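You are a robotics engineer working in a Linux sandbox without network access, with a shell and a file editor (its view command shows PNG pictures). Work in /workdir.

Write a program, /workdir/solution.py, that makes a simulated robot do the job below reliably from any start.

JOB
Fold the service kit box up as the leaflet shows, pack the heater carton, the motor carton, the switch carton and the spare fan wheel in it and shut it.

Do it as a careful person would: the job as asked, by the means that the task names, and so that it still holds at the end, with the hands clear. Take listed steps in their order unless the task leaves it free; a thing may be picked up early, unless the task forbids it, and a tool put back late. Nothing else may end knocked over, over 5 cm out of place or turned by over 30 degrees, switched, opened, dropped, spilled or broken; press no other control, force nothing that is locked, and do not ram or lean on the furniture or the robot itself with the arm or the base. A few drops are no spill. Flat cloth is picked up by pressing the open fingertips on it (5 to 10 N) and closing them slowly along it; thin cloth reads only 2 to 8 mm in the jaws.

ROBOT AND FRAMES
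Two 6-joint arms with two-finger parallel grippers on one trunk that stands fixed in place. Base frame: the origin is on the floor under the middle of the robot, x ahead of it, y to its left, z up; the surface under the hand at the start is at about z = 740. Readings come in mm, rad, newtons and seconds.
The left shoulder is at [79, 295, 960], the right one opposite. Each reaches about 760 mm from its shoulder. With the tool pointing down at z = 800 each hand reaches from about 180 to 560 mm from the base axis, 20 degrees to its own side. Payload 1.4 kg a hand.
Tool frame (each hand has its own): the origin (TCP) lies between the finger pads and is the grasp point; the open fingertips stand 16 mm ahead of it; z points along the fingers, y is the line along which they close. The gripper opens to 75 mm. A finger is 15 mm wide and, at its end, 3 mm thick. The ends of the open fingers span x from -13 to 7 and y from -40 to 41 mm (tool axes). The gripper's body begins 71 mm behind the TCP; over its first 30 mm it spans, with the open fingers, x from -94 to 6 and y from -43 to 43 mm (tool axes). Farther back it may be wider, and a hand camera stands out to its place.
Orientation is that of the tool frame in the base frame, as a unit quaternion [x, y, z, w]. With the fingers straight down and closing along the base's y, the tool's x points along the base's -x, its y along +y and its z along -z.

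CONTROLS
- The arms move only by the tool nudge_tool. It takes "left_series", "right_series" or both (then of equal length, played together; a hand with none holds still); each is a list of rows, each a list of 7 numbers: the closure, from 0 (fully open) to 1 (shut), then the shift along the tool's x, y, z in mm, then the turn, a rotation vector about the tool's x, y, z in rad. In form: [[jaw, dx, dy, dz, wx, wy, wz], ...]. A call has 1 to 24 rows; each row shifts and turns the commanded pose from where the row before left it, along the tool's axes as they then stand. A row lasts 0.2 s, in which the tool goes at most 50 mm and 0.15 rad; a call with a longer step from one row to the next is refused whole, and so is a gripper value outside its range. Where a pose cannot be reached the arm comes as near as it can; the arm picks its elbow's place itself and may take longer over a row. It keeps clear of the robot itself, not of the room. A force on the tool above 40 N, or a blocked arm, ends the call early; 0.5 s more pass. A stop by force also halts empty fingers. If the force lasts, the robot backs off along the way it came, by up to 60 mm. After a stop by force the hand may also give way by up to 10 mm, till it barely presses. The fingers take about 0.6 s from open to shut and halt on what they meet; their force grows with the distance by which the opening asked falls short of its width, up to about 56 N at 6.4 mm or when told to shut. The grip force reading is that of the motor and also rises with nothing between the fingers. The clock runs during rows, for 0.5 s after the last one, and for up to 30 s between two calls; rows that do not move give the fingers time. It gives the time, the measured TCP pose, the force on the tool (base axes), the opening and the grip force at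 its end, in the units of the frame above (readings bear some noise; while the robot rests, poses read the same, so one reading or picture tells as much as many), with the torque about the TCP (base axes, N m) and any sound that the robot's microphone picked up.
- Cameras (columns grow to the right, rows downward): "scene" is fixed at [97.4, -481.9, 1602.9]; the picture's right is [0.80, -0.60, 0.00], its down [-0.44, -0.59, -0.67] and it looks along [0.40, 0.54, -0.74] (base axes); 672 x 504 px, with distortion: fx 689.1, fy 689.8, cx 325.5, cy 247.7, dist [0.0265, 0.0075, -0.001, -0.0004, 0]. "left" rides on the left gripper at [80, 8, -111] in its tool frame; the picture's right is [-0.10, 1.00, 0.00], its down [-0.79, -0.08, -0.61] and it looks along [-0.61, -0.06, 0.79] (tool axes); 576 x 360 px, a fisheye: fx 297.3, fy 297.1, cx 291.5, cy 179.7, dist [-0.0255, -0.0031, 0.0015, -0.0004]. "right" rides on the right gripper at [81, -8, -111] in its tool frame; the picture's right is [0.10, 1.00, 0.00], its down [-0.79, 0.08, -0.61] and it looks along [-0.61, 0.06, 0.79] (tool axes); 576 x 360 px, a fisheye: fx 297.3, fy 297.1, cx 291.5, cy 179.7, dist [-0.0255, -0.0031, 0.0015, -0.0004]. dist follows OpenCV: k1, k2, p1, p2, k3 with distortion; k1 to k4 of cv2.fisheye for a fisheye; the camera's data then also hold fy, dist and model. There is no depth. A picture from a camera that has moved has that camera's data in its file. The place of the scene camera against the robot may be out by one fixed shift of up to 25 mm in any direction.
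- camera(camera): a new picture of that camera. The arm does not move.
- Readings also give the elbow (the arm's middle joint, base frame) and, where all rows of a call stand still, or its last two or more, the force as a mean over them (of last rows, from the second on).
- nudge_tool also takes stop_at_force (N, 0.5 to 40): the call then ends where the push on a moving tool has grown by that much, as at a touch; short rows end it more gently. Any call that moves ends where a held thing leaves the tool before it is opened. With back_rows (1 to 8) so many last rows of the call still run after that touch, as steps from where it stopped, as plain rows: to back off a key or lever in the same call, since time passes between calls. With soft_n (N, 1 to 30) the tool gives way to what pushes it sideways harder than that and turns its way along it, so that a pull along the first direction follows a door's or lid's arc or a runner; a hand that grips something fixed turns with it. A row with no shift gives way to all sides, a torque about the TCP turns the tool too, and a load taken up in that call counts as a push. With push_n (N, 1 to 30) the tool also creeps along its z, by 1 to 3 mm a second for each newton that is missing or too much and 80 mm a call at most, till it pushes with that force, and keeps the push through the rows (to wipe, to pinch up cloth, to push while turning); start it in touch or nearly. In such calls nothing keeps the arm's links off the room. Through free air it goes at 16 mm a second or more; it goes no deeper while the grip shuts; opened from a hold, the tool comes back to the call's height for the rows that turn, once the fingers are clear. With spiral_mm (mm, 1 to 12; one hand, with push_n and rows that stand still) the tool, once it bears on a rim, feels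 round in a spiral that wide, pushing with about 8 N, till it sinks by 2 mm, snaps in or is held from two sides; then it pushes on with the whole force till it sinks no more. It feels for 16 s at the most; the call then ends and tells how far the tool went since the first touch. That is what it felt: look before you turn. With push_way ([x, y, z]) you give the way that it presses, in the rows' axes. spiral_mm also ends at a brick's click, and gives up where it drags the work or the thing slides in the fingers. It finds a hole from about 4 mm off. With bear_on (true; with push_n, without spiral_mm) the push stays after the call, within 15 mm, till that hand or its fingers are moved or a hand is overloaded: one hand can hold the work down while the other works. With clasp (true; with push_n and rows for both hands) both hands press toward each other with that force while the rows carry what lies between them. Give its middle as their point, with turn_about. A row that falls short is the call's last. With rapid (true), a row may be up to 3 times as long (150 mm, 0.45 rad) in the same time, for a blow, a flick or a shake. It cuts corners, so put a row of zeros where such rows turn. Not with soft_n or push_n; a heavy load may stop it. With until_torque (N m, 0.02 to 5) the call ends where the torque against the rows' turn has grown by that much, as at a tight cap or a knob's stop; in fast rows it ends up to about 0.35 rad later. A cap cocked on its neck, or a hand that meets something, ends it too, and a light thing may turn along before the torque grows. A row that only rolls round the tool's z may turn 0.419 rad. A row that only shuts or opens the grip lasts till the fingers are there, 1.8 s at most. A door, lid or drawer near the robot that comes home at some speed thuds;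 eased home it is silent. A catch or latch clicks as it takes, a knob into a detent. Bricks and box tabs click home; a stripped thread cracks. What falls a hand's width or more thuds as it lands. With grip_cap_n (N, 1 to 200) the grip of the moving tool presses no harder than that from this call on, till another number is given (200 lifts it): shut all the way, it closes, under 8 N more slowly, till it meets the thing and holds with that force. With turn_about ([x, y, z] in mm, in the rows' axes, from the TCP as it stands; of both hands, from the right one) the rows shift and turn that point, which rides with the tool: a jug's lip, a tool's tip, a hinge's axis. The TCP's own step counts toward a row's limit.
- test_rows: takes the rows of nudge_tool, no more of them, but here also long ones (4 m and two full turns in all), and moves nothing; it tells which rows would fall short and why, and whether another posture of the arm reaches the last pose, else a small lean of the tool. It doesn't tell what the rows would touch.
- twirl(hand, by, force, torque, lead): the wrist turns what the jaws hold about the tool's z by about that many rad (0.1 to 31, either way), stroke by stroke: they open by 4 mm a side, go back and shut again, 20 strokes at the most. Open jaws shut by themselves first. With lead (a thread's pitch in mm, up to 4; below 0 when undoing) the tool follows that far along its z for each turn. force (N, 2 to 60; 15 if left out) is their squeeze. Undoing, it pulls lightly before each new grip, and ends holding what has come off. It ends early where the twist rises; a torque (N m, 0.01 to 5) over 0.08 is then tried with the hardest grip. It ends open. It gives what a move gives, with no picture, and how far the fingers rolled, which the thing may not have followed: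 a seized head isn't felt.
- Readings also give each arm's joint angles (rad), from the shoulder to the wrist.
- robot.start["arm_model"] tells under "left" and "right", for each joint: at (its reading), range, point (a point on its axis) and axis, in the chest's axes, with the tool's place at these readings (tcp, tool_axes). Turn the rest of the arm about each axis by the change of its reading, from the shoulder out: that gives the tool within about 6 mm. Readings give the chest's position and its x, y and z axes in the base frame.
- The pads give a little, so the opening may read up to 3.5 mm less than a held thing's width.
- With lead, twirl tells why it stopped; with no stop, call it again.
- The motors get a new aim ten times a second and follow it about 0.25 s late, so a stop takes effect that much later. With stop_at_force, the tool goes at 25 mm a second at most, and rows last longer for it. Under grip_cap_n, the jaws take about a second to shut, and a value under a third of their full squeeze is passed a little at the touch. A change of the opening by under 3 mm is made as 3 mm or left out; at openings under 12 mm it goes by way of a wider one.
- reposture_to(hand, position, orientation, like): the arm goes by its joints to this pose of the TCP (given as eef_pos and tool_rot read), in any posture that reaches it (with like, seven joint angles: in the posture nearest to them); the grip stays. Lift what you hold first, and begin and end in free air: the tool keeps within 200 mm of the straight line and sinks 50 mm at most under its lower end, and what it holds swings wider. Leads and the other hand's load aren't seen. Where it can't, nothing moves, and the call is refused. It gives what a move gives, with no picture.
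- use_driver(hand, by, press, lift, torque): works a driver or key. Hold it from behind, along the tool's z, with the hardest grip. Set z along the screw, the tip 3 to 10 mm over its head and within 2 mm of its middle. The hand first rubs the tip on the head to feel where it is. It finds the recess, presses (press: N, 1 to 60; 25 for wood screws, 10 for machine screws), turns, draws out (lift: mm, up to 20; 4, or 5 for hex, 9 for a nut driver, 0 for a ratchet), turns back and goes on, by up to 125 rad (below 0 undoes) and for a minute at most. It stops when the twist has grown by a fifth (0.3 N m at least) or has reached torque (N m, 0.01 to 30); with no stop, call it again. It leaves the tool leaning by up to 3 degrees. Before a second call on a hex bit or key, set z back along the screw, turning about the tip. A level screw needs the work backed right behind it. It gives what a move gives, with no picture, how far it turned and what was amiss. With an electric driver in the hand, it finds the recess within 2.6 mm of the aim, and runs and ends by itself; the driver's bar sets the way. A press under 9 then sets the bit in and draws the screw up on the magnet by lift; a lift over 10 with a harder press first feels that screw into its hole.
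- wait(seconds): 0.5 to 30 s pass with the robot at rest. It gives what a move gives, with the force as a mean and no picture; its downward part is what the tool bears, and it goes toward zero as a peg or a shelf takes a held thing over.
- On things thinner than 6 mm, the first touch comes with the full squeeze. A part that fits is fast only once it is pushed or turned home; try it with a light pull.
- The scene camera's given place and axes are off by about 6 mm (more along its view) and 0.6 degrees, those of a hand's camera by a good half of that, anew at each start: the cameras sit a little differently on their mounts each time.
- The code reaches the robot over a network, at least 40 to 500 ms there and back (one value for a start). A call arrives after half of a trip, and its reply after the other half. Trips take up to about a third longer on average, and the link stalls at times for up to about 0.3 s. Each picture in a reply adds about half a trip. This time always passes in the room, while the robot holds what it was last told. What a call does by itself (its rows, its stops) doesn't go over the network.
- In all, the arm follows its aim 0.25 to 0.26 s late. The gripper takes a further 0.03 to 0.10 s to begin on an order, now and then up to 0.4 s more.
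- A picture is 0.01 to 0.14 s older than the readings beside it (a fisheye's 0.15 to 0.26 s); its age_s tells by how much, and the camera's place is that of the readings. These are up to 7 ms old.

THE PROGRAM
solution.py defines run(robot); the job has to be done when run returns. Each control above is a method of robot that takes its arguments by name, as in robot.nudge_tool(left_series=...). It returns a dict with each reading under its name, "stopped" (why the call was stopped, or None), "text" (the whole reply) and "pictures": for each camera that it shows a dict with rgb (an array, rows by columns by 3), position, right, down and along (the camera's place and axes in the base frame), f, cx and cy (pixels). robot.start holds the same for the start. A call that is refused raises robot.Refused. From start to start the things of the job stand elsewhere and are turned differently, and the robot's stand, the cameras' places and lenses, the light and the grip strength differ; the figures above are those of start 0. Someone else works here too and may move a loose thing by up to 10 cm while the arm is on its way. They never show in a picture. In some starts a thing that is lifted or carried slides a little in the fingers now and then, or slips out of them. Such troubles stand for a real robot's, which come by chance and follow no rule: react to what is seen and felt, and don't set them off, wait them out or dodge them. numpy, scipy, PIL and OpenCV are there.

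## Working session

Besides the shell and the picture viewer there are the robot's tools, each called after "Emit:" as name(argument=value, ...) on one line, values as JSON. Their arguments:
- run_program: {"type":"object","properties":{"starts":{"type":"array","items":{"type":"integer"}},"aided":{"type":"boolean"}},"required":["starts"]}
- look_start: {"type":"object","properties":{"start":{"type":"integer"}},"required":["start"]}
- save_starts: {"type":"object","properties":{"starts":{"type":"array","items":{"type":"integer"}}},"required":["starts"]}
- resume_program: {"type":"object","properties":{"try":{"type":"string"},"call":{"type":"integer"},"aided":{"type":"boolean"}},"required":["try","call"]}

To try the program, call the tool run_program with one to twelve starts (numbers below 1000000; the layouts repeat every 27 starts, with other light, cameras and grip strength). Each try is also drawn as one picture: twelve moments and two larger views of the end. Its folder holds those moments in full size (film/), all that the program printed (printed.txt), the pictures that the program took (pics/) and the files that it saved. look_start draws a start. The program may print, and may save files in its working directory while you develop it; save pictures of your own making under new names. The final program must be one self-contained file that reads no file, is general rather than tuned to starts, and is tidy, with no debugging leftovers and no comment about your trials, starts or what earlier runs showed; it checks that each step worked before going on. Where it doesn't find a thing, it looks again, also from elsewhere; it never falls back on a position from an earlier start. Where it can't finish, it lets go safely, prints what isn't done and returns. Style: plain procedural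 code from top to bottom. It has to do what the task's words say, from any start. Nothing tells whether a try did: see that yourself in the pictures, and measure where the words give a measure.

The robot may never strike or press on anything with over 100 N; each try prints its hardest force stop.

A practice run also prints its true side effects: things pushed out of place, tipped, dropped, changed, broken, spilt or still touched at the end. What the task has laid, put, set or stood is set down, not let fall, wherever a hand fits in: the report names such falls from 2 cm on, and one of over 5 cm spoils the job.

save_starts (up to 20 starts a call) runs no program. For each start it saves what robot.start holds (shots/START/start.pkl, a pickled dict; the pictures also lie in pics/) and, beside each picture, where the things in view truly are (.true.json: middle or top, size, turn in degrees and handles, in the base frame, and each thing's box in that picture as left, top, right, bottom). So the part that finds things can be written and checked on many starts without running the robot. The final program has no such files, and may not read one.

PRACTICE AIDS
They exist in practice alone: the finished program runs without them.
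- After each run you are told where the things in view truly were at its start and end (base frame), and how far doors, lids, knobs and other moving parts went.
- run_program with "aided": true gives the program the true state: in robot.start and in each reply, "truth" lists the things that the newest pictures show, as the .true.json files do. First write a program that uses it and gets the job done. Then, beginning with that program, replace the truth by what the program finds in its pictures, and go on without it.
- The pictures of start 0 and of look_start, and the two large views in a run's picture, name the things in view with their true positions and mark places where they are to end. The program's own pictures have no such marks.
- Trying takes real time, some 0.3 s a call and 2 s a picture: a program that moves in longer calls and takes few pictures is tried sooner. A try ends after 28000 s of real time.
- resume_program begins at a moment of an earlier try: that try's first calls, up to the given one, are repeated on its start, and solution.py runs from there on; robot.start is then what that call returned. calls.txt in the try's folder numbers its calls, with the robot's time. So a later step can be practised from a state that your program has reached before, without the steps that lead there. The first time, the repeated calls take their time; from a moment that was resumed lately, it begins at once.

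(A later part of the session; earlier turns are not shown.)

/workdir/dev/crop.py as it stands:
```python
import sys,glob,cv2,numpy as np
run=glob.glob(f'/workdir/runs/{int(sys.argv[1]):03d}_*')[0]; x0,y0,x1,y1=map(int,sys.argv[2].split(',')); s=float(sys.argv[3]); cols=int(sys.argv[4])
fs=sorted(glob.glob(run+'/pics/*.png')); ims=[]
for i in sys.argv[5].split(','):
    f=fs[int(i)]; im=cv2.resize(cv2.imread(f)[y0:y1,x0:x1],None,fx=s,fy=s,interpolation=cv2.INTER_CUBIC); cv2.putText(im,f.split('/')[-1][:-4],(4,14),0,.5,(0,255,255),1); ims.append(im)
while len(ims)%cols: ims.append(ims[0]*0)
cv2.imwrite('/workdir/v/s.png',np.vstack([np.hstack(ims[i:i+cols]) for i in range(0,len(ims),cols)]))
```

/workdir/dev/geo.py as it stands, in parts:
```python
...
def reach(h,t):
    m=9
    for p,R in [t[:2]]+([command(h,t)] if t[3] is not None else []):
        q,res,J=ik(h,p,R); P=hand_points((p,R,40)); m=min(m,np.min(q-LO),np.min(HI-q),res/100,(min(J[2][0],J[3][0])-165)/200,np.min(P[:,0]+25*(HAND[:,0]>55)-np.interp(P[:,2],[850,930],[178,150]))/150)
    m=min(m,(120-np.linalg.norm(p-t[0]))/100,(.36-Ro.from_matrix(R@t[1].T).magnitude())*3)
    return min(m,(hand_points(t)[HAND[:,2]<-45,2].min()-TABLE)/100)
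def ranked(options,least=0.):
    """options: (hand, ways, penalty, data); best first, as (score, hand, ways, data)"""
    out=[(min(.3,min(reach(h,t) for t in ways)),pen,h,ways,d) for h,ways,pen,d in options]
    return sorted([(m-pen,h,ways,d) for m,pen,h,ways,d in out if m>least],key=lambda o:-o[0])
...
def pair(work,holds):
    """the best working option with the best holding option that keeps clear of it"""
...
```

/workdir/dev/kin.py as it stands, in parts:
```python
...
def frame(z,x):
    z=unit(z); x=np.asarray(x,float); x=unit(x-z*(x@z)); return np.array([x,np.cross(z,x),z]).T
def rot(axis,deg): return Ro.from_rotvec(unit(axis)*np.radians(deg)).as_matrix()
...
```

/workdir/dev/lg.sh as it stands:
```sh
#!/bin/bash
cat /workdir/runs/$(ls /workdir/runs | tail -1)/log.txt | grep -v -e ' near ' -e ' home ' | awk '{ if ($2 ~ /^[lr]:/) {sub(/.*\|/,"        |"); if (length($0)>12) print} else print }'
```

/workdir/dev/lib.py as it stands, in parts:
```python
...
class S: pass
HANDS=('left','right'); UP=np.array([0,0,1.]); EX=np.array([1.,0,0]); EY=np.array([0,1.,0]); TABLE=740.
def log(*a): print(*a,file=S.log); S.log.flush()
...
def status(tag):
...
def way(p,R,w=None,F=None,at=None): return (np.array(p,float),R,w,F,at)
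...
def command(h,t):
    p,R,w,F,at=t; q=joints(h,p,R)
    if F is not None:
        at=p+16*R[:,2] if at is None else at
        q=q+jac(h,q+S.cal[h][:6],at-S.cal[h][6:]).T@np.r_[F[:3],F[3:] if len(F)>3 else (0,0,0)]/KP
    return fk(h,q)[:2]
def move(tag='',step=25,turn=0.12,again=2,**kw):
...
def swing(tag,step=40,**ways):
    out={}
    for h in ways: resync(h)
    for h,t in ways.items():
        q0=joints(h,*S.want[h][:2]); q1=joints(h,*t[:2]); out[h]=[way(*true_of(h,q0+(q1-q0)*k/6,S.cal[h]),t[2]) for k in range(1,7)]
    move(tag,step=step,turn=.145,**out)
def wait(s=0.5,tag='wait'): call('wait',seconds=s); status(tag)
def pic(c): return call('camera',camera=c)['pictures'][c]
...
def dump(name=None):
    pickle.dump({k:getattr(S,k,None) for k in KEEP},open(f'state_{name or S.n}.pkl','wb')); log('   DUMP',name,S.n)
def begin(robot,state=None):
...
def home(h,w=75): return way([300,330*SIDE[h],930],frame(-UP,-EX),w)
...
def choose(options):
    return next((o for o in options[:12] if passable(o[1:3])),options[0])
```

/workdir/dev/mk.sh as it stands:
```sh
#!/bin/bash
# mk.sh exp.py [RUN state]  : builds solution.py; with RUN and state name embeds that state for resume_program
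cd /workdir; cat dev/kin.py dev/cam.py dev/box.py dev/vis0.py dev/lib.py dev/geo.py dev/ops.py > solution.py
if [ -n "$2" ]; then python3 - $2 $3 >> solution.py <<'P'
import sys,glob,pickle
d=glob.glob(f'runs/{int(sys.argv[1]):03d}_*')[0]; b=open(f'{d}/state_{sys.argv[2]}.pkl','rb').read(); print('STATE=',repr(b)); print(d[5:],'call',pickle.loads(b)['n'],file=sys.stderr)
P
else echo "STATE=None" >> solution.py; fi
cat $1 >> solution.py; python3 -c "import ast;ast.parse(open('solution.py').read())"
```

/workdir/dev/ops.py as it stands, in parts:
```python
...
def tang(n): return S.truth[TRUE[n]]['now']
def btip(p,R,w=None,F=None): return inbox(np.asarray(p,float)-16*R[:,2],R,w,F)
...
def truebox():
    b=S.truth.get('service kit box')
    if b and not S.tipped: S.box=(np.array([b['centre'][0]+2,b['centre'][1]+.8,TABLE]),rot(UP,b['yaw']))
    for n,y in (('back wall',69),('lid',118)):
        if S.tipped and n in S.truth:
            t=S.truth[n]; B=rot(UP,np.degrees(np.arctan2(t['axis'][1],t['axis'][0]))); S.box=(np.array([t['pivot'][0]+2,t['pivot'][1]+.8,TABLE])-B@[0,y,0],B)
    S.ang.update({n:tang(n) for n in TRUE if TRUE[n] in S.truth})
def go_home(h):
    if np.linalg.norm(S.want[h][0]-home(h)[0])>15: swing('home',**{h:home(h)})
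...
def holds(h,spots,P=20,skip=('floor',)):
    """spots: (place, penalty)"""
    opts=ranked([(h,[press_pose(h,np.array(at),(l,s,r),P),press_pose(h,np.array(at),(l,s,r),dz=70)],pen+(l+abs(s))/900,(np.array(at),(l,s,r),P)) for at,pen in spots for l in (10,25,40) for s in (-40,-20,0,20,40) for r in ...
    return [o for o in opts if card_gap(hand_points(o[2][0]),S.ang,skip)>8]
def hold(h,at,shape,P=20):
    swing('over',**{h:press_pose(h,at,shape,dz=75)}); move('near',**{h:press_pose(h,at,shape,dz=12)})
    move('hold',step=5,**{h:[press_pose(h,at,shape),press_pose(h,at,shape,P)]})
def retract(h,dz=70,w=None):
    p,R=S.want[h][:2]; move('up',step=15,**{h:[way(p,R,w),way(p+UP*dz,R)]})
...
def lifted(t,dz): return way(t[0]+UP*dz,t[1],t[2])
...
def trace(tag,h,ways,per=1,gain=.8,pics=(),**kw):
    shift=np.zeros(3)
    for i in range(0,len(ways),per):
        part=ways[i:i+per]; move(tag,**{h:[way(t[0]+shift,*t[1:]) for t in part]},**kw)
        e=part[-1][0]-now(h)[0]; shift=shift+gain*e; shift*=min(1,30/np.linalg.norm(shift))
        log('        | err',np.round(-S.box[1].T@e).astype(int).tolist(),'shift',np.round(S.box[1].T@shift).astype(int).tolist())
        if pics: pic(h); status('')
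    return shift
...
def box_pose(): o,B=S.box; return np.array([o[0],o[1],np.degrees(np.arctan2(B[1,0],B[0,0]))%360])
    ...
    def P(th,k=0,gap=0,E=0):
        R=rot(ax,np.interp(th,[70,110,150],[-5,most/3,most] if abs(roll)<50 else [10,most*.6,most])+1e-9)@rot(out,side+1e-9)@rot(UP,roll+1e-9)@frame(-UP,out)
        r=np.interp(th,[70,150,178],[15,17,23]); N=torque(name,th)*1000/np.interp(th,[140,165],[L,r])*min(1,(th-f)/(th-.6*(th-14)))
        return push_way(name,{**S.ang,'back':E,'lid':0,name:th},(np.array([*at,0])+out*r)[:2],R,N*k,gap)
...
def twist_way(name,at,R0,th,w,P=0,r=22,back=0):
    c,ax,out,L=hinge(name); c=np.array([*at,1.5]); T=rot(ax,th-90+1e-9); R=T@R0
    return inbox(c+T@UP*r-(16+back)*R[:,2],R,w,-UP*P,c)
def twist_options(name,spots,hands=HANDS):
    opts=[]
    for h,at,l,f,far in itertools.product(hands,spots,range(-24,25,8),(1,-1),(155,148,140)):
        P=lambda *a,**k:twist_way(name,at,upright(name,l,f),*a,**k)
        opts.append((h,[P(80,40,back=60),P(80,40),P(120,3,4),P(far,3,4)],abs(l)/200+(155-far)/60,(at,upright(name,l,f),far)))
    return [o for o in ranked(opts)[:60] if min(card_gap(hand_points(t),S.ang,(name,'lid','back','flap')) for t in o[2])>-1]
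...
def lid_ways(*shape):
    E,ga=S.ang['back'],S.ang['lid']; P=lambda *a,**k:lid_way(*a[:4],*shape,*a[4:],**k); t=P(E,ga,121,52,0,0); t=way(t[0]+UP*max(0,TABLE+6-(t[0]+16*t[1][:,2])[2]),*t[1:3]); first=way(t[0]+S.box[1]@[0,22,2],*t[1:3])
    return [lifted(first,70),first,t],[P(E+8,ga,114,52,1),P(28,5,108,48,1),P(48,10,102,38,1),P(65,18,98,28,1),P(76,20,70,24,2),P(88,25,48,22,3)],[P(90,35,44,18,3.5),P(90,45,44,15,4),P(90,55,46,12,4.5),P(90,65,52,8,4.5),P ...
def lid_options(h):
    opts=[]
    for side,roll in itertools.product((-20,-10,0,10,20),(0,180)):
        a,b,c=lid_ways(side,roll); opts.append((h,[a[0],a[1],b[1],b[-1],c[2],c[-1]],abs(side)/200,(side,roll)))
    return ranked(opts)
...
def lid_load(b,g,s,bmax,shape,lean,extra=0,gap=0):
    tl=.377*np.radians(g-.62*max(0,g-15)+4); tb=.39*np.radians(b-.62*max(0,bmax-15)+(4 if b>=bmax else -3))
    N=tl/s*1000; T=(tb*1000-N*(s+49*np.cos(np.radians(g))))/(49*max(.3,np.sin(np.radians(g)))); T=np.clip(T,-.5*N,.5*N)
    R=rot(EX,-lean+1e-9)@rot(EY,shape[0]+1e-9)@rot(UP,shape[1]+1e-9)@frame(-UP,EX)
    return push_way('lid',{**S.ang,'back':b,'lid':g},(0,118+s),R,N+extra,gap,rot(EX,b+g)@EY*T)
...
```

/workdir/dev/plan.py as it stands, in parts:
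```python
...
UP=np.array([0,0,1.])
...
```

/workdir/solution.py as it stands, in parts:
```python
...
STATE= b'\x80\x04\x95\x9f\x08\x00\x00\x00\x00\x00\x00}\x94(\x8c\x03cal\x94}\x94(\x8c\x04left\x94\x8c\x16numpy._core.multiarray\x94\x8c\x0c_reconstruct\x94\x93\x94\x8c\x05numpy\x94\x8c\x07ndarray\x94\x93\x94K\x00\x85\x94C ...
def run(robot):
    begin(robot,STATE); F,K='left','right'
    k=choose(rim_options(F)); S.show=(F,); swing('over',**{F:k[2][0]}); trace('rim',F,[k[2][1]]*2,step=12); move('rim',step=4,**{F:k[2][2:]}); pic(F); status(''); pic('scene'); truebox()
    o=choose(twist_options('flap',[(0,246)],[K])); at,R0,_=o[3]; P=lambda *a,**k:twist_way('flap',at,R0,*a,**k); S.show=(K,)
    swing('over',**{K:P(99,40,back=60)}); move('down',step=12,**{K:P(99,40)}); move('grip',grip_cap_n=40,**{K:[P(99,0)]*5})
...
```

Emit:
resume_program(try="061_start5", call=496, aided=true)

```text
start 5: the program ran to its end; ended at 1061 s after 54 calls; force stops 0; side effects: none; picture: runs/062_start5/film.png
truly, at the start (base frame, mm): service kit box middle [423.0, 6.0, 741.0], turned 172.0 degrees; heater carton middle [442.0, 275.0, 753.0], turned 2.0 degrees; service kit box inside top [422.0, 4.0, 743.0], turned 172.0 degrees; motor carton middle [692.0, 149.0, 753.0], turned -20.0 degrees; switch carton middle [465.0, -357.0, 751.0], turned -180.0 degrees; spare fan wheel middle [513.0, -282.0, 748.0], turned -163.0 degrees; service kit box right side middle [312.0, 20.0, 741.0], turned to 0.0 degrees (shut 90.0, open 0.0); service kit box right front ear middle [325.0, 114.0, 741.0], turned to -0.0 degrees (shut 90.0, open 0.0); service kit box right lid wing middle [299.0, -165.0, 741.0], turned to 0.0 degrees (shut 90.0, open 0.0); service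 kit box right back ear middle [300.0, -72.0, 741.0], turned to 0.0 degrees (shut 90.0, open 0.0); service kit box lid middle [399.0, -175.0, 741.0], turned to -0.0 degrees (shut 90.0, open 0.0); service kit box back wall middle [410.0, -87.0, 741.0], turned to -0.0 degrees (shut 90.0, open 0.0); service kit box front wall middle [435.0, 99.0, 741.0], turned to -0.0 degrees (shut 90.0, open 0.0); service kit box wall top middle [439.0, 126.0, 741.0], turned to -0.0 degrees (shut 90.0, open 0.0); service kit box lid flap middle [388.0, -258.0, 741.0], turned to 0.0 degrees (shut 90.0, open 0.0); service kit box inner wall middle [442.0, 153.0, 741.0], turned to -0.0 degrees (shut 90.0, open 0.0)
truly, at the end (base frame, mm): service kit box middle [381.0, 52.0, 741.0], turned -172.0 degrees; heater carton middle [446.0, 262.0, 753.0], turned 4.0 degrees; service kit box inside top [381.0, 50.0, 743.0], turned -172.0 degrees; motor carton middle [692.0, 149.0, 753.0], turned -20.0 degrees; switch carton middle [465.0, -357.0, 751.0], turned -180.0 degrees; spare fan wheel middle [513.0, -282.0, 748.0], turned -163.0 degrees; service kit box lid flap middle [403.0, -109.0, 893.0], turned to 84.4 degrees (shut 90.0, open 0.0); service kit box wall top middle [372.0, 117.0, 792.0], turned to 73.9 degrees (shut 90.0, open 0.0); service kit box right lid wing middle [320.0, -86.0, 841.0], turned to 99.4 degrees (shut 90.0, open 0.0); service kit box right front ear middle [315.0, 109.0, 767.0], turned to 89.9 degrees (shut 90.0, open 0.0); service kit box front wall middle [372.0, 120.0, 766.0], turned to 89.7 degrees (shut 90.0, open 0.0); service kit box inner wall middle [372.0, 114.0, 768.0], turned to 105.0 degrees (shut 90.0, open 0.0); service kit box lid middle [400.0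, -88.0, 828.0], turned to 11.5 degrees (shut 90.0, open 0.0); service kit box left lid wing middle [476.0, -64.0, 841.0], turned to 100.0 degrees (shut 90.0, open 0.0); service kit box right side middle [294.0, 40.0, 766.0], turned to 88.3 degrees (shut 90.0, open 0.0); service kit box right back ear middle [331.0, -24.0, 767.0], turned to 84.8 degrees (shut 90.0, open 0.0)
truly, parts that move: service kit box right side turns from 90 (shut) to 0 (open) degrees: 0 at the start, 0 to 88.6 on the way, 88.3 at the end; service kit box right front ear turns from 90 (shut) to 0 (open) degrees: -0 at the start, -0 to 90 on the way, 89.9 at the end; service kit box right lid wing turns from 90 (shut) to 0 (open) degrees: 0 at the start, 0 to 99.6 on the way, 99.4 at the end; service kit box right back ear turns from 90 (shut) to 0 (open) degrees: 0 at the start, 0 to 90.2 on the way, 84.8 at the end; service kit box lid turns from 90 (shut) to 0 (open) degrees: -0 at the start, -0 to 26.4 on the way, 11.5 at the end; service kit box back wall turns from 90 (shut) to 0 (open) degrees: -0 at the start, -0 to 90.6 on the way, 43.6 at the end; service kit box front wall turns from 90 (shut) to 0 (open) degrees: -0 at the start, -0 to 89.7 on the way, 89.7 at the end; service kit box wall top turns from 90 (shut) to 0 (open) degrees: -0 at the start, -0 to 73.9 on the way, 73.9 at the end
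```

```bash
cd /workdir && dev/lg.sh | grep -v -e ' over ' -e ' up ' -e ' down ' -e ' hold ' -e '| err' -e resync | cut -c1-150
```

```text
#499 rim l:[-1,-66,63] e[-1,0,1] F[0,-1,1] o0 g45 |  
#500 rim l:[-1,-66,63] e[-2,0,2] F[-1,1,1] o0 g46 |  
#501 rim l:[12,-92,18] e[12,-24,-35] F[-1,1,-2] o0 g46 |  
#507 grip r:[-2,243,24] e[-2,1,1] F[0,0,0] o2 g37 | 376 47 742 y-172 t1 lf=91
#508 untwist r:[3,258,13] e[3,5,-9] F[1,0,1] o2 g37 | 369 34 749 y-171 t5 lf=71 bwl=5
#510 free r:[0,248,21] e[0,2,-3] F[0,0,-2] o34 g0 | 372 40 741 y-172 t0 lf=81
#512 out r:[8,247,80] e[0,1,-3] F[0,1,-1] o34 g0 |  
   DUMP flap 513
#517 under r:[-1,241,4] e[-1,2,-4] F[-2,1,-1] o0 g43 |  
#519 raise r:[-3,209,76] e[-3,0,2] F[-3,2,-2] o0 g43 | 371 53 745 y-171 t3 l=6 bwl=19
        | 371 54 745 y-171 t3 
#521 raise r:[0,105,146] e[-1,0,3] F[-3,2,0] o0 g44 | 368 60 776 y-173 t29 l=13 lf=83 bwl=25 rs=88 ls=88
        | 368 60 776 y-173 t28 
#523 raise r:[1,52,101] e[0,-3,5] F[1,2,1] o0 g43 | 368 66 751 y-173 t8 l=20 bwl=68 lf=84 rbe=88 lbe=88
#525 shut r:[1,39,95] e[0,-2,1] F[2,2,0] o0 g44 | 368 67 748 y-173 t5 bwl=80 rbe=89
        |  lbe=89
#527 shut r:[4,45,78] e[4,11,-8] F[2,3,1] o0 g43 | 366 68 742 y-174 t0 bwl=82
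#529 shut r:[4,42,76] e[7,14,-11] F[2,2,1] o0 g43 |  l=19 bwl=84
#531 shut r:[3,40,71] e[7,15,-13] F[2,3,1] o0 g43 | 367 68 742 y-173 t0 bwl=86
#533 shut r:[2,40,68] e[7,17,-14] F[2,2,1] o0 g44 |  l=20 bwl=88 rbe=89 lbe=89
#535 shut r:[1,40,62] e[7,21,-14] F[2,2,1] o0 g43 | 367 68 741 y-173 t0 l=21 bwl=90
        | 367 68 742 y-173 t0 
#537 shut r:[1,39,58] e[8,27,-12] F[2,3,2] o0 g43 | 367 68 741 y-173 t0 l=24 bwl=90
#539 shut r:[2,38,57] e[7,36,-8] F[2,7,2] o0 g43 |  l=25 rbe=90 lbe=90
#541 shut r:[2,33,56] e[6,39,-4] F[1,7,6] o0 g43 | 366 73 741 y-173 t0 l=26
#543 shut r:[2,32,56] e[5,42,1] F[2,9,6] o0 g43 | 366 74 741 y-173 t0 
   DUMP shut 544
#546 wait l:[9,-105,14] e[14,-32,-39] F[0,-1,0] o0 g46 r:[-7,-1,144] e[-3,11,-2] F[-1,1,0] o0 g43 |  
```

```bash
cd /workdir && ls runs/062_start5/pics/*.png | xargs -n1 basename | tr '\n' ' '; python3 dev/crop.py 62 40,130,300,380 1.3 4 2,10,11,12,14,16,19,20
```

```text
569_scene.png 575_left.png 576_scene.png 582_right.png 584_right.png 586_right.png 591_right.png 593_right.png 595_right.png 597_right.png 599_scene.png 601_scene.png 603_scene.png 605_scene.png 607_scene.png 609_scene.png 611_scene.png 613_scene.png 615_scene.png 617_scene.png 623_scene.png 
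```

View /workdir/v/s.png

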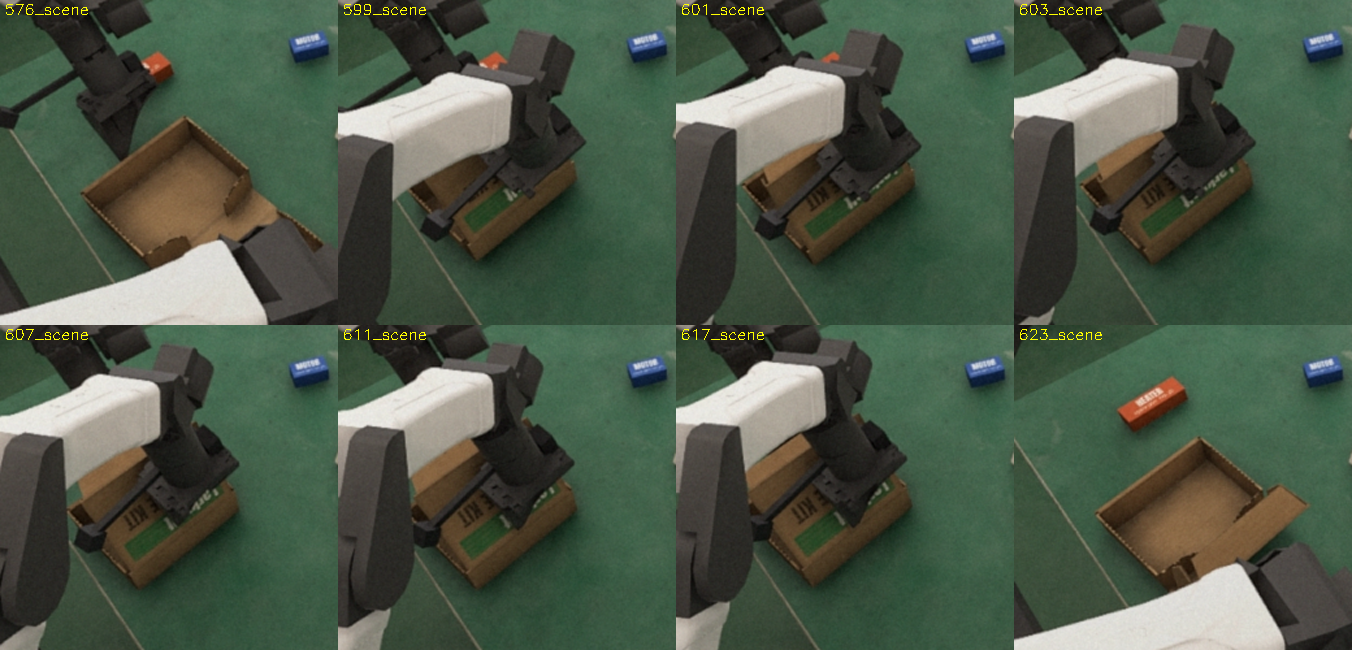

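```bash
cd /workdir
cat >> dev/ops.py <<'E'
def fork_way(shape,w,back=0,dy=0,dz=0):
    lean,side,flip=shape; R=rot(EX,lean)@rot(EY,side+1e-9)@frame(-UP,EX*flip); c=np.array([0,-64.5+dy,38.+dz])
    return btip(c-back*R[:,2],R,w)
def fork_options(h):
    return ranked([(h,[fork_way(sh,45,70),fork_way(sh,45),fork_way(sh,21)],abs(sh[1])/200,sh) for sh in itertools.product((30,),(-20,-10,0,10,20),(1,-1))])
def homed():
    for h in HANDS: S.want[h]=home(h); S.cmd[h]=command(h,home(h)); S.jaw[h]=0.
E
cat > dev/e1.py <<'E'
def run(robot):
    begin(robot,STATE); F,K='left','right'; homed(); S.n=550; truebox()
    k=choose(fork_options(F)); fs=k[3]; S.show=(F,); swing('over',**{F:k[2][0]}); move('fork',step=10,**{F:k[2][1]}); trace('fork',F,[k[2][2]]*2,step=8); pic(F); status(''); pic('scene'); truebox()
    o=choose(lid_options(K)); sh=o[3]; S.show=(K,); first=lid_load(44,11,108,0,sh,42,0,25); first=way(*first[:3])
    swing('over',**{K:lifted(way(first[0]+S.box[1]@[0,20,0],*first[1:3]),70)}); move('down',step=12,**{K:first})
    W=[lid_load(*x[:3],90,sh,x[3]) for x in ((52,13,108,38),(65,22,106,28),(75,34,104,20),(82,48,102,14),(84,60,100,10),(80,72,100,8),(77,82,100,6),(77,88,100,4),(78,92,100,4),(84,92,100,4),(90,91,100,4))]
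    for i,t in enumerate(W):
        move('shut',step=8,**{K:[t]*2}); pic('scene'); status('')
        if i==7: dump('in'); S.show=HANDS; move('out',step=8,**{F:[fork_way(fs,24,22),fork_way(fs,24,70)]})
    move('press',step=6,**{K:[lid_load(90,91,100,90,sh,4,12)]*4}); pic('scene'); status(''); dump('shut'); S.show=HANDS
    retract(K,90); wait(2); go_home(K); go_home(F); pic('scene'); status('')
E
dev/mk.sh dev/e1.py 62 flap; tail -1 runs/062_start5/calls.txt
```

```text
550 1061.3 s camera062_start5 call 513
```

Emit:
resume_program(try="062_start5", call=550, aided=true)

```text
start 5: the program ran to its end; ended at 1108 s after 40 calls; force stops 0; side effects: none; picture: runs/063_start5/film.png
truly, at the start (base frame, mm): service kit box middle [423.0, 6.0, 741.0], turned 172.0 degrees; heater carton middle [442.0, 275.0, 753.0], turned 2.0 degrees; service kit box inside top [422.0, 4.0, 743.0], turned 172.0 degrees; motor carton middle [692.0, 149.0, 753.0], turned -20.0 degrees; switch carton middle [465.0, -357.0, 751.0], turned -180.0 degrees; spare fan wheel middle [513.0, -282.0, 748.0], turned -163.0 degrees; service kit box right side middle [312.0, 20.0, 741.0], turned to 0.0 degrees (shut 90.0, open 0.0); service kit box right front ear middle [325.0, 114.0, 741.0], turned to -0.0 degrees (shut 90.0, open 0.0); service kit box right lid wing middle [299.0, -165.0, 741.0], turned to 0.0 degrees (shut 90.0, open 0.0); service kit box right back ear middle [300.0, -72.0, 741.0], turned to 0.0 degrees (shut 90.0, open 0.0); service kit box lid middle [399.0, -175.0, 741.0], turned to -0.0 degrees (shut 90.0, open 0.0); service kit box back wall middle [410.0, -87.0, 741.0], turned to -0.0 degrees (shut 90.0, open 0.0); service kit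 box front wall middle [435.0, 99.0, 741.0], turned to -0.0 degrees (shut 90.0, open 0.0); service kit box wall top middle [439.0, 126.0, 741.0], turned to -0.0 degrees (shut 90.0, open 0.0); service kit box lid flap middle [388.0, -258.0, 741.0], turned to 0.0 degrees (shut 90.0, open 0.0); service kit box inner wall middle [442.0, 153.0, 741.0], turned to -0.0 degrees (shut 90.0, open 0.0)
truly, at the end (base frame, mm): service kit box middle [373.0, 170.0, 741.0], turned -176.0 degrees; heater carton middle [446.0, 263.0, 753.0], turned 4.0 degrees; service kit box inside top [373.0, 168.0, 743.0], turned -176.0 degrees; motor carton middle [692.0, 149.0, 753.0], turned -20.0 degrees; switch carton middle [465.0, -357.0, 751.0], turned -180.0 degrees; spare fan wheel middle [513.0, -282.0, 748.0], turned -163.0 degrees; service kit box wall top middle [369.0, 235.0, 792.0], turned to 73.9 degrees (shut 90.0, open 0.0); service kit box right front ear middle [311.0, 231.0, 767.0], turned to 89.9 degrees (shut 90.0, open 0.0); service kit box front wall middle [368.0, 239.0, 766.0], turned to 89.7 degrees (shut 90.0, open 0.0); service kit box inner wall middle [369.0, 232.0, 768.0], turned to 105.0 degrees (shut 90.0, open 0.0); service kit box right side middle [286.0, 164.0, 766.0], turned to 88.4 degrees (shut 90.0, open 0.0); service kit box lid flap middle [379.0, 90.0, 904.0], turned to 97.3 degrees (shut 90.0, open 0.0); service kit box right lid wing middle [300.0, 83.0, 846.0], turned to 99.4 degrees (shut 90.0, open 0.0); service kit box left side middle [460.0, 176.0, 766.0], turned to 88.4 degrees (shut 90.0, open 0.0); service kit box right back ear middle [318.0, 98.0, 767.0], turned to 85.7 degrees (shut 90.0, open 0.0); service kit box lid middle [380.0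, 70.0, 843.0], turned to 40.4 degrees (shut 90.0, open 0.0)
truly, parts that move: service kit box right side turns from 90 (shut) to 0 (open) degrees: 0 at the start, 0 to 88.5 on the way, 88.4 at the end; service kit box right front ear turns from 90 (shut) to 0 (open) degrees: -0 at the start, -0 to 89.9 on the way, 89.9 at the end; service kit box right lid wing turns from 90 (shut) to 0 (open) degrees: 0 at the start, 0 to 99.5 on the way, 99.4 at the end; service kit box right back ear turns from 90 (shut) to 0 (open) degrees: 0 at the start, 0 to 90.2 on the way, 85.7 at the end; service kit box lid turns from 90 (shut) to 0 (open) degrees: -0 at the start, -0 to 70.9 on the way, 40.4 at the end; service kit box back wall turns from 90 (shut) to 0 (open) degrees: -0 at the start, -0 to 90.6 on the way, 50.1 at the end; service kit box front wall turns from 90 (shut) to 0 (open) degrees: -0 at the start, -0 to 89.7 on the way, 89.7 at the end; service kit box wall top turns from 90 (shut) to 0 (open) degrees: -0 at the start, -0 to 73.9 on the way, 73.9 at the end
```

```bash
cd /workdir && dev/lg.sh | grep -v -e ' over ' -e ' up ' -e ' down ' -e ' hold ' -e '| err' -e resync | cut -c1-150
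```

```text
#553 fork l:[-1,-64,41] e[0,0,3] F[1,-2,1] o45 g0 |  l=12
#554 fork l:[0,-65,40] e[0,-1,2] F[1,-1,0] o21 g0 |  
#555 fork l:[1,-65,37] e[2,-1,1] F[1,0,1] o21 g0 |  
#561 shut r:[1,148,135] e[1,-1,-1] F[0,1,-1] o0 g42 | 380 57 741 y-172 t0 
#563 shut r:[0,99,154] e[0,-1,2] F[2,2,0] o0 g42 | 381 56 743 y-172 t1 l=15
#565 shut r:[1,52,150] e[1,1,1] F[-2,0,1] o0 g41 | 380 57 742 y-172 t0 l=19
#567 shut r:[2,19,130] e[2,6,-1] F[2,2,1] o0 g42 |  l=30
#569 shut r:[1,0,113] e[1,5,1] F[1,2,1] o0 g42 | 380 57 741 y-172 t0 l=47
#571 shut r:[2,-4,102] e[1,5,2] F[8,5,2] o0 g42 |  l=54 lf=86 bwl=90
#573 shut r:[1,-7,91] e[1,6,3] F[2,1,2] o0 g42 |  l=62 lf=96
#575 shut r:[1,-8,89] e[1,8,11] F[2,1,5] o0 g42 |  l=63
   DUMP in 576
#577 out l:[3,-99,95] e[2,0,-3] F[0,0,-2] o24 g0 r:[1,-8,87] e[1,8,9] F[2,2,3] o0 g42 |  l=65 lf=98
#578 shut l:[3,-99,95] e[2,0,-3] F[0,0,-1] o24 g0 r:[1,-8,78] e[1,10,9] F[-1,-1,7] o0 g41 |  l=71
#580 shut l:[3,-99,95] e[2,0,-3] F[1,1,-1] o24 g0 r:[2,-9,78] e[1,16,18] F[3,4,8] o0 g42 |  
#582 shut l:[2,-99,96] e[2,0,-3] F[-1,1,-1] o24 g0 r:[-1,-18,78] e[-1,13,27] F[2,5,10] o0 g42 | 382 66 741 y-172 t0 
#584 press l:[2,-99,96] e[2,0,-3] F[0,1,-1] o24 g0 r:[-1,-17,76] e[-1,14,25] F[0,3,23] o0 g42 | 383 66 741 y-172 t0 
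   DUMP shut 585
#587 wait l:[2,-99,96] e[2,0,-3] F[0,0,-1] o24 g0 r:[-3,-25,147] e[-3,6,5] F[2,2,-1] o0 g42 |  
```

```bash
cd /workdir
cat > dev/e1.py <<'E'
def run(robot):
    begin(robot,STATE); F,K='left','right'; retract(F,90); go_home(F); truebox()
    w,k=pair(twist_options('flap',[(0,246)],[K]),holds(F,[((x,-25,3),0) for x in (-40,0,40)])); hold(F,*k[3])
    at,R0,_=w[3]; P=lambda *a,**k:twist_way('flap',at,R0,*a,**k); S.show=(K,)
    swing('over',**{K:P(85,40,back=60)}); move('down',step=12,**{K:P(85,40)}); move('grip',grip_cap_n=200,**{K:[P(85,0)]*5})
    for a in (60,50,40,30):
        move('untwist',step=12,turn=.09,**{K:[P(a,0,5)]*3}); pic(K); status('')
        move('free',step=12,turn=.09,**{K:[P(75,0),P(75,34),P(75,34),P(75,34)]}); pic(K); status('')
        if tang('flap')<73: break
        move('grip',**{K:[P(75,0)]*5})
    move('grip',**{K:[P(75,0)]*5}); move('twist',step=12,turn=.09,**{K:[P(102,0,3)]*2}); move('free',step=12,turn=.09,**{K:[P(90,0),P(90,34),P(90,34),P(90,34)]})
    move('out',step=12,grip_cap_n=200,**{K:P(90,34,back=60)}); pic(K); truebox(); status(''); dump('flap')
    o=choose(lid_options(K)); sh=o[3]; a,b,c=lid_ways(*sh)
    swing('over',**{K:a[0]}); move('down',step=8,**{K:a[1]}); move('under',step=5,**{K:a[2]}); pic(K); status('')
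    W=[lid_load(*x[:3],0,sh,x[3]) for x in ((14,4,114,52),(30,8,110,48),(48,13,106,40),(65,20,100,34),(80,20,95,30),(88,20,90,30))]
    for t in (W[:3],W[3:]): move('raise',step=10,**{K:t}); pic(K); status('')
    first=way(*lid_load(44,11,108,0,sh,42,0,25)[:3]); move('back',step=12,**{K:[way(*t[:3]) for t in W[-2:1:-1]]+[first]})
    retract(F,90); pic('scene'); truebox(); status('')
    k=choose(fork_options(F)); fs=k[3]; S.show=(F,); swing('over',**{F:k[2][0]}); move('fork',step=10,**{F:k[2][1]}); trace('fork',F,[k[2][2]]*2,step=8); pic(F); status(''); pic('scene'); truebox(); dump('fork'); S.show=(K,)
    W=[lid_load(*x[:3],90,sh,*x[3:]) for x in ((52,13,108,38),(65,22,106,28),(78,34,104,20),(88,48,102,14),(88,60,100,10,2),(86,70,100,8,4),(86,78,100,6,5),(86,82,100,4,5),(88,88,100,4,3),(90,91,100,4,3))]
    for i,t in enumerate(W):
        move('shut',step=8,**{K:[t]*2}); pic('scene'); status('')
        if i==7: dump('in'); S.show=HANDS; move('out',step=8,**{F:[fork_way(fs,24,22),fork_way(fs,24,70)]})
    move('press',step=6,**{K:[lid_load(90,91,100,90,sh,4,12)]*4}); pic('scene'); status(''); dump('shut'); S.show=HANDS
    retract(K,40); wait(2); pic('scene'); status('')
E
dev/mk.sh dev/e1.py 62 flap
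```

```text
062_start5 call 513
```

Emit:
resume_program(try="062_start5", call=513, aided=true)

```text
start 5: the program ran to its end; ended at 1120 s after 75 calls; force stops 0; side effects: svc box lid is still touched; picture: runs/064_start5/film.png
truly, at the start (base frame, mm): service kit box middle [423.0, 6.0, 741.0], turned 172.0 degrees; heater carton middle [442.0, 275.0, 753.0], turned 2.0 degrees; service kit box inside top [422.0, 4.0, 743.0], turned 172.0 degrees; motor carton middle [692.0, 149.0, 753.0], turned -20.0 degrees; switch carton middle [465.0, -357.0, 751.0], turned -180.0 degrees; spare fan wheel middle [513.0, -282.0, 748.0], turned -163.0 degrees; service kit box right side middle [312.0, 20.0, 741.0], turned to 0.0 degrees (shut 90.0, open 0.0); service kit box right front ear middle [325.0, 114.0, 741.0], turned to -0.0 degrees (shut 90.0, open 0.0); service kit box right lid wing middle [299.0, -165.0, 741.0], turned to 0.0 degrees (shut 90.0, open 0.0); service kit box right back ear middle [300.0, -72.0, 741.0], turned to 0.0 degrees (shut 90.0, open 0.0); service kit box lid middle [399.0, -175.0, 741.0], turned to -0.0 degrees (shut 90.0, open 0.0); service kit box back wall middle [410.0, -87.0, 741.0], turned to -0.0 degrees (shut 90.0, open 0.0); service kit box front wall middle [435.0, 99.0, 741.0], turned to -0.0 degrees (shut 90.0, open 0.0); service kit box wall top middle [439.0, 126.0, 741.0], turned to -0.0 degrees (shut 90.0, open 0.0); service kit box lid flap middle [388.0, -258.0, 741.0], turned to 0.0 degrees (shut 90.0, open 0.0); service kit box inner wall middle [442.0, 153.0, 741.0], turned to -0.0 degrees (shut 90.0, open 0.0)
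truly, at the end (base frame, mm): service kit box middle [359.0, 55.0, 741.0], turned -179.0 degrees; heater carton middle [446.0, 262.0, 753.0], turned 4.0 degrees; service kit box inside top [359.0, 53.0, 743.0], turned -179.0 degrees; motor carton middle [692.0, 149.0, 753.0], turned -20.0 degrees; switch carton middle [465.0, -357.0, 751.0], turned -180.0 degrees; spare fan wheel middle [513.0, -282.0, 748.0], turned -163.0 degrees; service kit box lid middle [359.0, 41.0, 815.0], turned to 72.5 degrees (shut 90.0, open 0.0); service kit box lid flap middle [359.0, 108.0, 821.0], turned to 88.7 degrees (shut 90.0, open 0.0); service kit box wall top middle [358.0, 121.0, 792.0], turned to 73.9 degrees (shut 90.0, open 0.0); service kit box front wall middle [358.0, 124.0, 766.0], turned to 89.7 degrees (shut 90.0, open 0.0); service kit box inner wall middle [358.0, 117.0, 768.0], turned to 105.0 degrees (shut 90.0, open 0.0); service kit box left lid wing middle [442.0, 52.0, 799.0], turned to 87.9 degrees (shut 90.0, open 0.0); service kit box right lid wing middle [280.0, 50.0, 799.0], turned to 99.4 degrees (shut 90.0, open 0.0); service kit box right front ear middle [301.0, 120.0, 766.0], turned to 89.6 degrees (shut 90.0, open 0.0); service kit box back wall middle [360.0, -16.0, 766.0], turned to 85.0 degrees (shut 90.0, open 0.0); service kit box left side middle [446.0, 56.0, 766.0], turned to 89.5 degrees (shut 90.0, open 0.0)
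truly, parts that move: service kit box right side turns from 90 (shut) to 0 (open) degrees: 0 at the start, 0 to 88.5 on the way, 88.3 at the end; service kit box right front ear turns from 90 (shut) to 0 (open) degrees: -0 at the start, -0 to 90 on the way, 89.6 at the end; service kit box right lid wing turns from 90 (shut) to 0 (open) degrees: 0 at the start, 0 to 99.5 on the way, 99.4 at the end; service kit box right back ear turns from 90 (shut) to 0 (open) degrees: 0 at the start, 0 to 79.4 on the way, 79.2 at the end; service kit box lid turns from 90 (shut) to 0 (open) degrees: -0 at the start, -0 to 92.5 on the way, 72.5 at the end; service kit box back wall turns from 90 (shut) to 0 (open) degrees: -0 at the start, -0 to 90.5 on the way, 85 at the end; service kit box front wall turns from 90 (shut) to 0 (open) degrees: -0 at the start, -0 to 89.7 on the way, 89.7 at the end; service kit box wall top turns from 90 (shut) to 0 (open) degrees: -0 at the start, -0 to 73.9 on the way, 73.9 at the end
```

```bash
cd /workdir && dev/lg.sh | grep -v -e ' over ' -e ' up ' -e ' down ' -e ' hold ' -e '| err' -e resync | cut -c1-150
```

```text
   pair 0.0 -0.07 right 0.29 (array([-40, -25,   3]), (10, 0, 0), 20) 44.0
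#522 grip r:[0,246,24] e[0,-2,0] F[1,0,0] o2 g60 |  lf=76
#523 untwist r:[-1,250,17] e[-1,-6,-3] F[0,-4,0] o2 g60 | 373 39 741 y-171 t0 lf=53
#525 free r:[-1,251,21] e[-1,-1,-2] F[-1,1,0] o34 g0 |  lf=79
#527 grip r:[-1,249,21] e[-1,-3,-2] F[-2,0,1] o2 g60 |  lf=67
#528 untwist r:[-1,253,13] e[-1,-7,-5] F[-1,-7,1] o2 g60 | 373 38 741 y-171 t0 lf=45 l=2
#530 free r:[-2,251,22] e[-2,0,-1] F[-2,0,-2] o34 g0 |  lf=76 l=3
#532 grip r:[-1,249,22] e[-1,-2,-1] F[-2,1,0] o2 g60 |  lf=67
#533 untwist r:[-3,256,10] e[-3,-7,-6] F[-2,-9,1] o2 g60 | 373 37 741 y-171 t0 lf=38 l=2
#535 free r:[-2,252,22] e[-2,1,-1] F[-1,0,-1] o34 g0 | 373 36 741 y-171 t0 lf=69 l=3
#537 grip r:[-1,250,22] e[-2,-1,-1] F[-2,0,0] o2 g60 |  lf=68
#538 twist r:[-1,247,21] e[-1,6,-2] F[2,3,0] o2 g60 |  lf=96 l=4
#539 free r:[-1,246,22] e[-1,0,-2] F[0,-1,0] o34 g0 |  lf=86
#540 out r:[21,249,77] e[-3,3,-1] F[-4,-1,-1] o34 g0 |  bwl=4
   DUMP flap 541
     no: right hand would fall short: row 7, 8 (row 7: the arm would meet the other arm; short by 28.0 mm and 0.175 rad; no clear posture reaches the 
     no: right hand would fall short: row 6, 7, 8 (row 6: the arm would meet the other arm; short by 11.0 mm and 0.035 rad; no clear posture reaches t
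     no: right hand would fall short: row 7, 8 (row 7: the arm would meet the other arm; short by 15.0 mm and 0.087 rad; no clear posture reaches the 
#547 under r:[1,241,5] e[0,2,-4] F[0,2,0] o0 g46 |  
#549 raise r:[-2,160,126] e[-2,3,-2] F[-5,2,-2] o0 g46 |  ls=88 l=39 lbe=80 bwl=27
#551 raise r:[1,53,139] e[1,6,2] F[8,4,0] o0 g46 | 369 41 741 y-176 t0 l=33 llw=68 lbe=88
#553 back r:[-1,192,107] e[-1,1,0] F[-2,1,0] o0 g46 |  l=17 llw=80 lbe=82
#558 fork l:[0,-64,41] e[0,0,3] F[-1,-1,3] o44 g0 |  rs=88
#559 fork l:[0,-65,40] e[0,0,2] F[0,0,1] o20 g0 |  
#560 fork l:[-1,-64,38] e[-1,0,2] F[-1,0,1] o20 g0 |  
   DUMP fork 562
#563 shut r:[-1,148,138] e[-1,-1,1] F[-1,1,-1] o0 g46 | 363 44 744 y-179 t2 l=21
#565 shut r:[0,100,154] e[0,0,2] F[2,1,-1] o0 g46 | 363 44 746 y-179 t4 l=23
#567 shut r:[0,45,149] e[0,1,1] F[-3,-1,1] o0 g46 | 362 44 746 y-180 t4 l=28
#569 shut r:[0,3,125] e[0,3,1] F[2,1,2] o0 g45 | 362 44 745 y-180 t3 l=40
#571 shut r:[1,-9,103] e[0,3,-3] F[3,4,2] o0 g46 | 361 46 741 y179 t0 l=55 llw=86 bwl=90
#573 shut r:[1,-15,92] e[1,3,-2] F[1,3,5] o0 g46 |  l=63 lf=96
#575 shut r:[1,-15,91] e[0,8,10] F[2,5,10] o0 g46 |  
#577 shut r:[1,-15,90] e[0,10,17] F[2,4,12] o0 g46 |  
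   DUMP in 578
#579 out l:[3,-100,95] e[3,0,-4] F[-1,1,0] o24 g0 r:[1,-17,70] e[0,8,-4] F[-1,0,5] o0 g46 | 360 49 741 y-179 t0 l=78 lf=98 llw=87
#580 shut l:[3,-100,95] e[3,0,-4] F[-1,0,0] o24 g0 r:[1,-18,52] e[1,10,-7] F[-2,-1,3] o0 g46 | 360 48 741 y-179 t0 l=91 lf=90 ls=89
#582 shut l:[3,-100,95] e[3,0,-4] F[0,1,-1] o24 g0 r:[2,-19,50] e[1,12,-2] F[-1,1,6] o0 g46 | 359 48 741 y-179 t0 l=92 lf=89 llw=88
#584 press l:[3,-99,95] e[3,0,-4] F[1,1,-1] o24 g0 r:[2,-18,48] e[2,13,-3] F[1,3,13] o0 g46 |  
   DUMP shut 585
#587 wait l:[3,-100,95] e[3,0,-3] F[0,0,-1] o24 g0 r:[0,-25,90] e[0,6,-1] F[0,0,-1] o0 g47 |  
```

```bash
cd /workdir
grep -n -e 'wt=' -e 'fw=' -e heard runs/057_start5/log.txt | cut -c1-200 | tail; grep -n -e heard runs/04[89]_start5/log.txt runs/05*/log.txt runs/06*/log.txt | cut -c1-200; grep -B12 -A12 heard runs/049_start5/log.txt | cut -c1-170
```

```text
1:#393 tip l:[-44,-50,85] e[5,3,-4] F[5,-1,6] o9 g36 | 476 9 774 y150 t28 iwl=107 wt=73
26:#417 tilt r:[2,268,24] e[2,6,7] F[-4,-3,-1] o33 g4 | 408 33 775 y177 t28 iwl=108 wt=72 lf=18 STOP stopped in row 17 (right hand): the held thing left the tool; the commanded pose is now the measure
56:#443 tip l:[4,-67,24] e[4,-2,-2] F[0,1,3] o9 g35 | 405 41 742 y178 t0 iwl=110 wt=70
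57:#444 free l:[2,-65,25] e[1,1,-1] F[-1,1,0] o36 g0 | 406 44 741 y177 t0 iwl=87 wt=59 fwl=87 rfe=89 lfe=89 rs=88 ls=88 rbe=81 lbe=81
58:#445 out l:[34,-67,72] e[1,-1,-3] F[-2,0,-2] o36 g0 | 389 42 744 y-175 t2 iwl=68 wt=46 fwl=54 rfe=84 lfe=84 rs=85 ls=85 rbe=79 lbe=78 bwl=29
runs/048_start5/log.txt:17:      >> heard: click, click
runs/048_start5/log.txt:19:      >> heard: click, click
runs/049_start5/log.txt:8:      >> heard: click, click
runs/049_start5/log.txt:10:      >> heard: click, click
runs/050_start5/log.txt:5:      >> heard: click, click
#296 heel l:[53,-67,21] e[-5,-2,4] F[2,-3,17] o12 g4 | 407 30 741 y-169 t0 iwl=118 wt=56
#297  l:[53,-67,21] e[-5,-2,4] F[2,-3,17] o12 g4 |  
#298 heel l:[54,-68,17] e[-3,-3,0] F[0,0,27] o12 g3 |  iwl=106 fwl=90 wt=70 rs=88 ls=88
#299  l:[54,-68,17] e[-3,-3,0] F[0,0,27] o12 g3 |  
#300 pump l:[55,-69,17] e[-3,-3,0] F[-2,0,27] o10 g24 |  iwl=109
#301  l:[55,-69,17] e[-3,-3,0] F[-2,0,27] o10 g24 |  iwl=110
#302 pump l:[55,-69,16] e[-3,-4,-1] F[2,-1,27] o13 g0 |  iwl=96 wt=84 rs=89 ls=89
      >> heard: click, click
#303  l:[55,-69,16] e[-3,-4,-1] F[2,-1,27] o13 g0 |  
      >> heard: click, click
#304 grip l:[53,-67,19] e[-4,-2,-3] F[0,-1,0] o9 g41 |  iwl=94 wt=87
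#305  l:[53,-67,19] e[-4,-2,-3] F[0,-1,0] o9 g41 |  
#306 up l:[54,-67,20] e[-4,-2,-3] F[1,-1,0] o9 g41 | 407 30 742 y-169 t0 rbe=78
#307 home l:[54,-67,20] e[-4,-2,-3] F[1,-1,1] o9 g41 | 407 29 742 y-169 t0 
#309 carry l:[44,-147,19] e[1,2,-1] F[-1,1,0] o9 g42 | 392 101 742 y-177 t0 
#310 up l:[45,-149,96] e[3,0,-4] F[-1,1,0] o30 g0 | 392 96 742 y-177 t0 wt=85
#311 home l:[51,-315,173] e[1,1,-1] F[-3,1,0] o75 g0 |  
#312  l:[51,-315,173] e[1,1,-1] F[-3,1,0] o75 g0 |  
   DUMP front 312
wingR right ((82, 196), -12, -1, 36)
#313 over r:[100,196,75] e[-1,0,0] F[2,4,1] o57 g0 |  
  stroke 0 36
```

```bash
cd /workdir && cat > dev/e1.py <<'E'
def run(robot):
    begin(robot,STATE); F,K='left','right'; truebox(); sh=(10,0); S.ang.update(back=90,lid=90); log(box_pose())
    L=lambda b,g,s,x=0,y=0:(lambda t:way(t[0],t[1],0,t[3]+S.box[1]@[0,y,0],t[4]))(lid_load(b,g,s,90,sh,4,x))
    move('k',step=6,**{K:[L(90,92,85,6)]*2})
    R=rot(EX,8)@frame(-UP,EX); W=lambda z,f=0,x=0,y=-65:btip([x,y,53+z],R,0,-UP*f)
    R=max([rot(EX,8)@rot(EY,s+1e-9)@frame(-UP,d) for s in (-10,0,10) for d in (EX,-EX,EY,-EY)],key=lambda R:reach(F,btip([0,-65,53],R,0,-UP*25))-abs(R[0,2]))
    swing('over',**{F:W(50)}); sft=trace('near',F,[W(8)]*3,step=10)
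    for z,f in ((2,0),(0,2),(0,6),(0,12),(0,20),(0,26),(0,3)):
        t=W(z,f); move('rim',step=4,**{F:way(t[0]+sft*[1,1,0],*t[1:])}); pic(F); status('')
    retract(F,60); pic('scene'); status('')
    for g,x,y in ((92,10,-5),(92,20,-10),(91,2,-2),(90,0,-2),(89,0,-2),(88,0,-2),(86,0,-2),(84,0,-2),(80,0,0),(76,-1,0)):
        move('k',step=2,**{K:[L(90,g,85,x,y)]*3}); pic('scene'); status('')
E
dev/mk.sh dev/e1.py 64 shut
```

```text
064_start5 call 585
```

Emit:
resume_program(try="064_start5", call=585, aided=true)

```text
start 5: the program ran to its end; ended at 1157 s after 42 calls; force stops 0; side effects: svc box lid is still touched; picture: runs/065_start5/film.png
truly, at the start (base frame, mm): service kit box middle [423.0, 6.0, 741.0], turned 172.0 degrees; heater carton middle [442.0, 275.0, 753.0], turned 2.0 degrees; service kit box inside top [422.0, 4.0, 743.0], turned 172.0 degrees; motor carton middle [692.0, 149.0, 753.0], turned -20.0 degrees; switch carton middle [465.0, -357.0, 751.0], turned -180.0 degrees; spare fan wheel middle [513.0, -282.0, 748.0], turned -163.0 degrees; service kit box right side middle [312.0, 20.0, 741.0], turned to 0.0 degrees (shut 90.0, open 0.0); service kit box right front ear middle [325.0, 114.0, 741.0], turned to -0.0 degrees (shut 90.0, open 0.0); service kit box right lid wing middle [299.0, -165.0, 741.0], turned to 0.0 degrees (shut 90.0, open 0.0); service kit box right back ear middle [300.0, -72.0, 741.0], turned to 0.0 degrees (shut 90.0, open 0.0); service kit box lid middle [399.0, -175.0, 741.0], turned to -0.0 degrees (shut 90.0, open 0.0); service kit box back wall middle [410.0, -87.0, 741.0], turned to -0.0 degrees (shut 90.0, open 0.0); service kit box front wall middle [435.0,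 99.0, 741.0], turned to -0.0 degrees (shut 90.0, open 0.0); service kit box wall top middle [439.0, 126.0, 741.0], turned to -0.0 degrees (shut 90.0, open 0.0); service kit box lid flap middle [388.0, -258.0, 741.0], turned to 0.0 degrees (shut 90.0, open 0.0); service kit box inner wall middle [442.0, 153.0, 741.0], turned to -0.0 degrees (shut 90.0, open 0.0)
truly, at the end (base frame, mm): service kit box middle [352.0, 65.0, 741.0], turned -179.0 degrees; heater carton middle [446.0, 262.0, 753.0], turned 4.0 degrees; service kit box inside top [352.0, 64.0, 743.0], turned -179.0 degrees; motor carton middle [692.0, 149.0, 753.0], turned -20.0 degrees; switch carton middle [465.0, -357.0, 751.0], turned -180.0 degrees; spare fan wheel middle [513.0, -282.0, 748.0], turned -163.0 degrees; service kit box lid middle [352.0, 56.0, 802.0], turned to 83.3 degrees (shut 90.0, open 0.0); service kit box lid flap middle [351.0, 122.0, 793.0], turned to 92.5 degrees (shut 90.0, open 0.0); service kit box wall top middle [350.0, 131.0, 792.0], turned to 73.9 degrees (shut 90.0, open 0.0); service kit box inner wall middle [350.0, 127.0, 768.0], turned to 105.0 degrees (shut 90.0, open 0.0); service kit box right lid wing middle [273.0, 61.0, 784.0], turned to 99.3 degrees (shut 90.0, open 0.0); service kit box back wall middle [354.0, -5.0, 766.0], turned to 86.6 degrees (shut 90.0, open 0.0); service kit box front wall middle [350.0, 134.0, 766.0], turned to 89.7 degrees (shut 90.0, open 0.0); service kit box right side middle [265.0, 63.0, 766.0], turned to 89.5 degrees (shut 90.0, open 0.0); service kit box right back ear middle [295.0, -2.0, 766.0], turned to 89.4 degrees (shut 90.0, open 0.0); service kit box right front ear middle [293.0, 130.0, 766.0], turned to 89.6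 degrees (shut 90.0, open 0.0)
truly, parts that move: service kit box right side turns from 90 (shut) to 0 (open) degrees: 0 at the start, 0 to 89.5 on the way, 89.5 at the end; service kit box right front ear turns from 90 (shut) to 0 (open) degrees: -0 at the start, -0 to 90 on the way, 89.6 at the end; service kit box right lid wing turns from 90 (shut) to 0 (open) degrees: 0 at the start, 0 to 99.5 on the way, 99.3 at the end; service kit box right back ear turns from 90 (shut) to 0 (open) degrees: 0 at the start, 0 to 89.4 on the way, 89.4 at the end; service kit box lid turns from 90 (shut) to 0 (open) degrees: -0 at the start, -0 to 93.1 on the way, 83.3 at the end; service kit box back wall turns from 90 (shut) to 0 (open) degrees: -0 at the start, -0 to 90.6 on the way, 86.6 at the end; service kit box front wall turns from 90 (shut) to 0 (open) degrees: -0 at the start, -0 to 89.7 on the way, 89.7 at the end; service kit box wall top turns from 90 (shut) to 0 (open) degrees: -0 at the start, -0 to 73.9 on the way, 73.9 at the end
```

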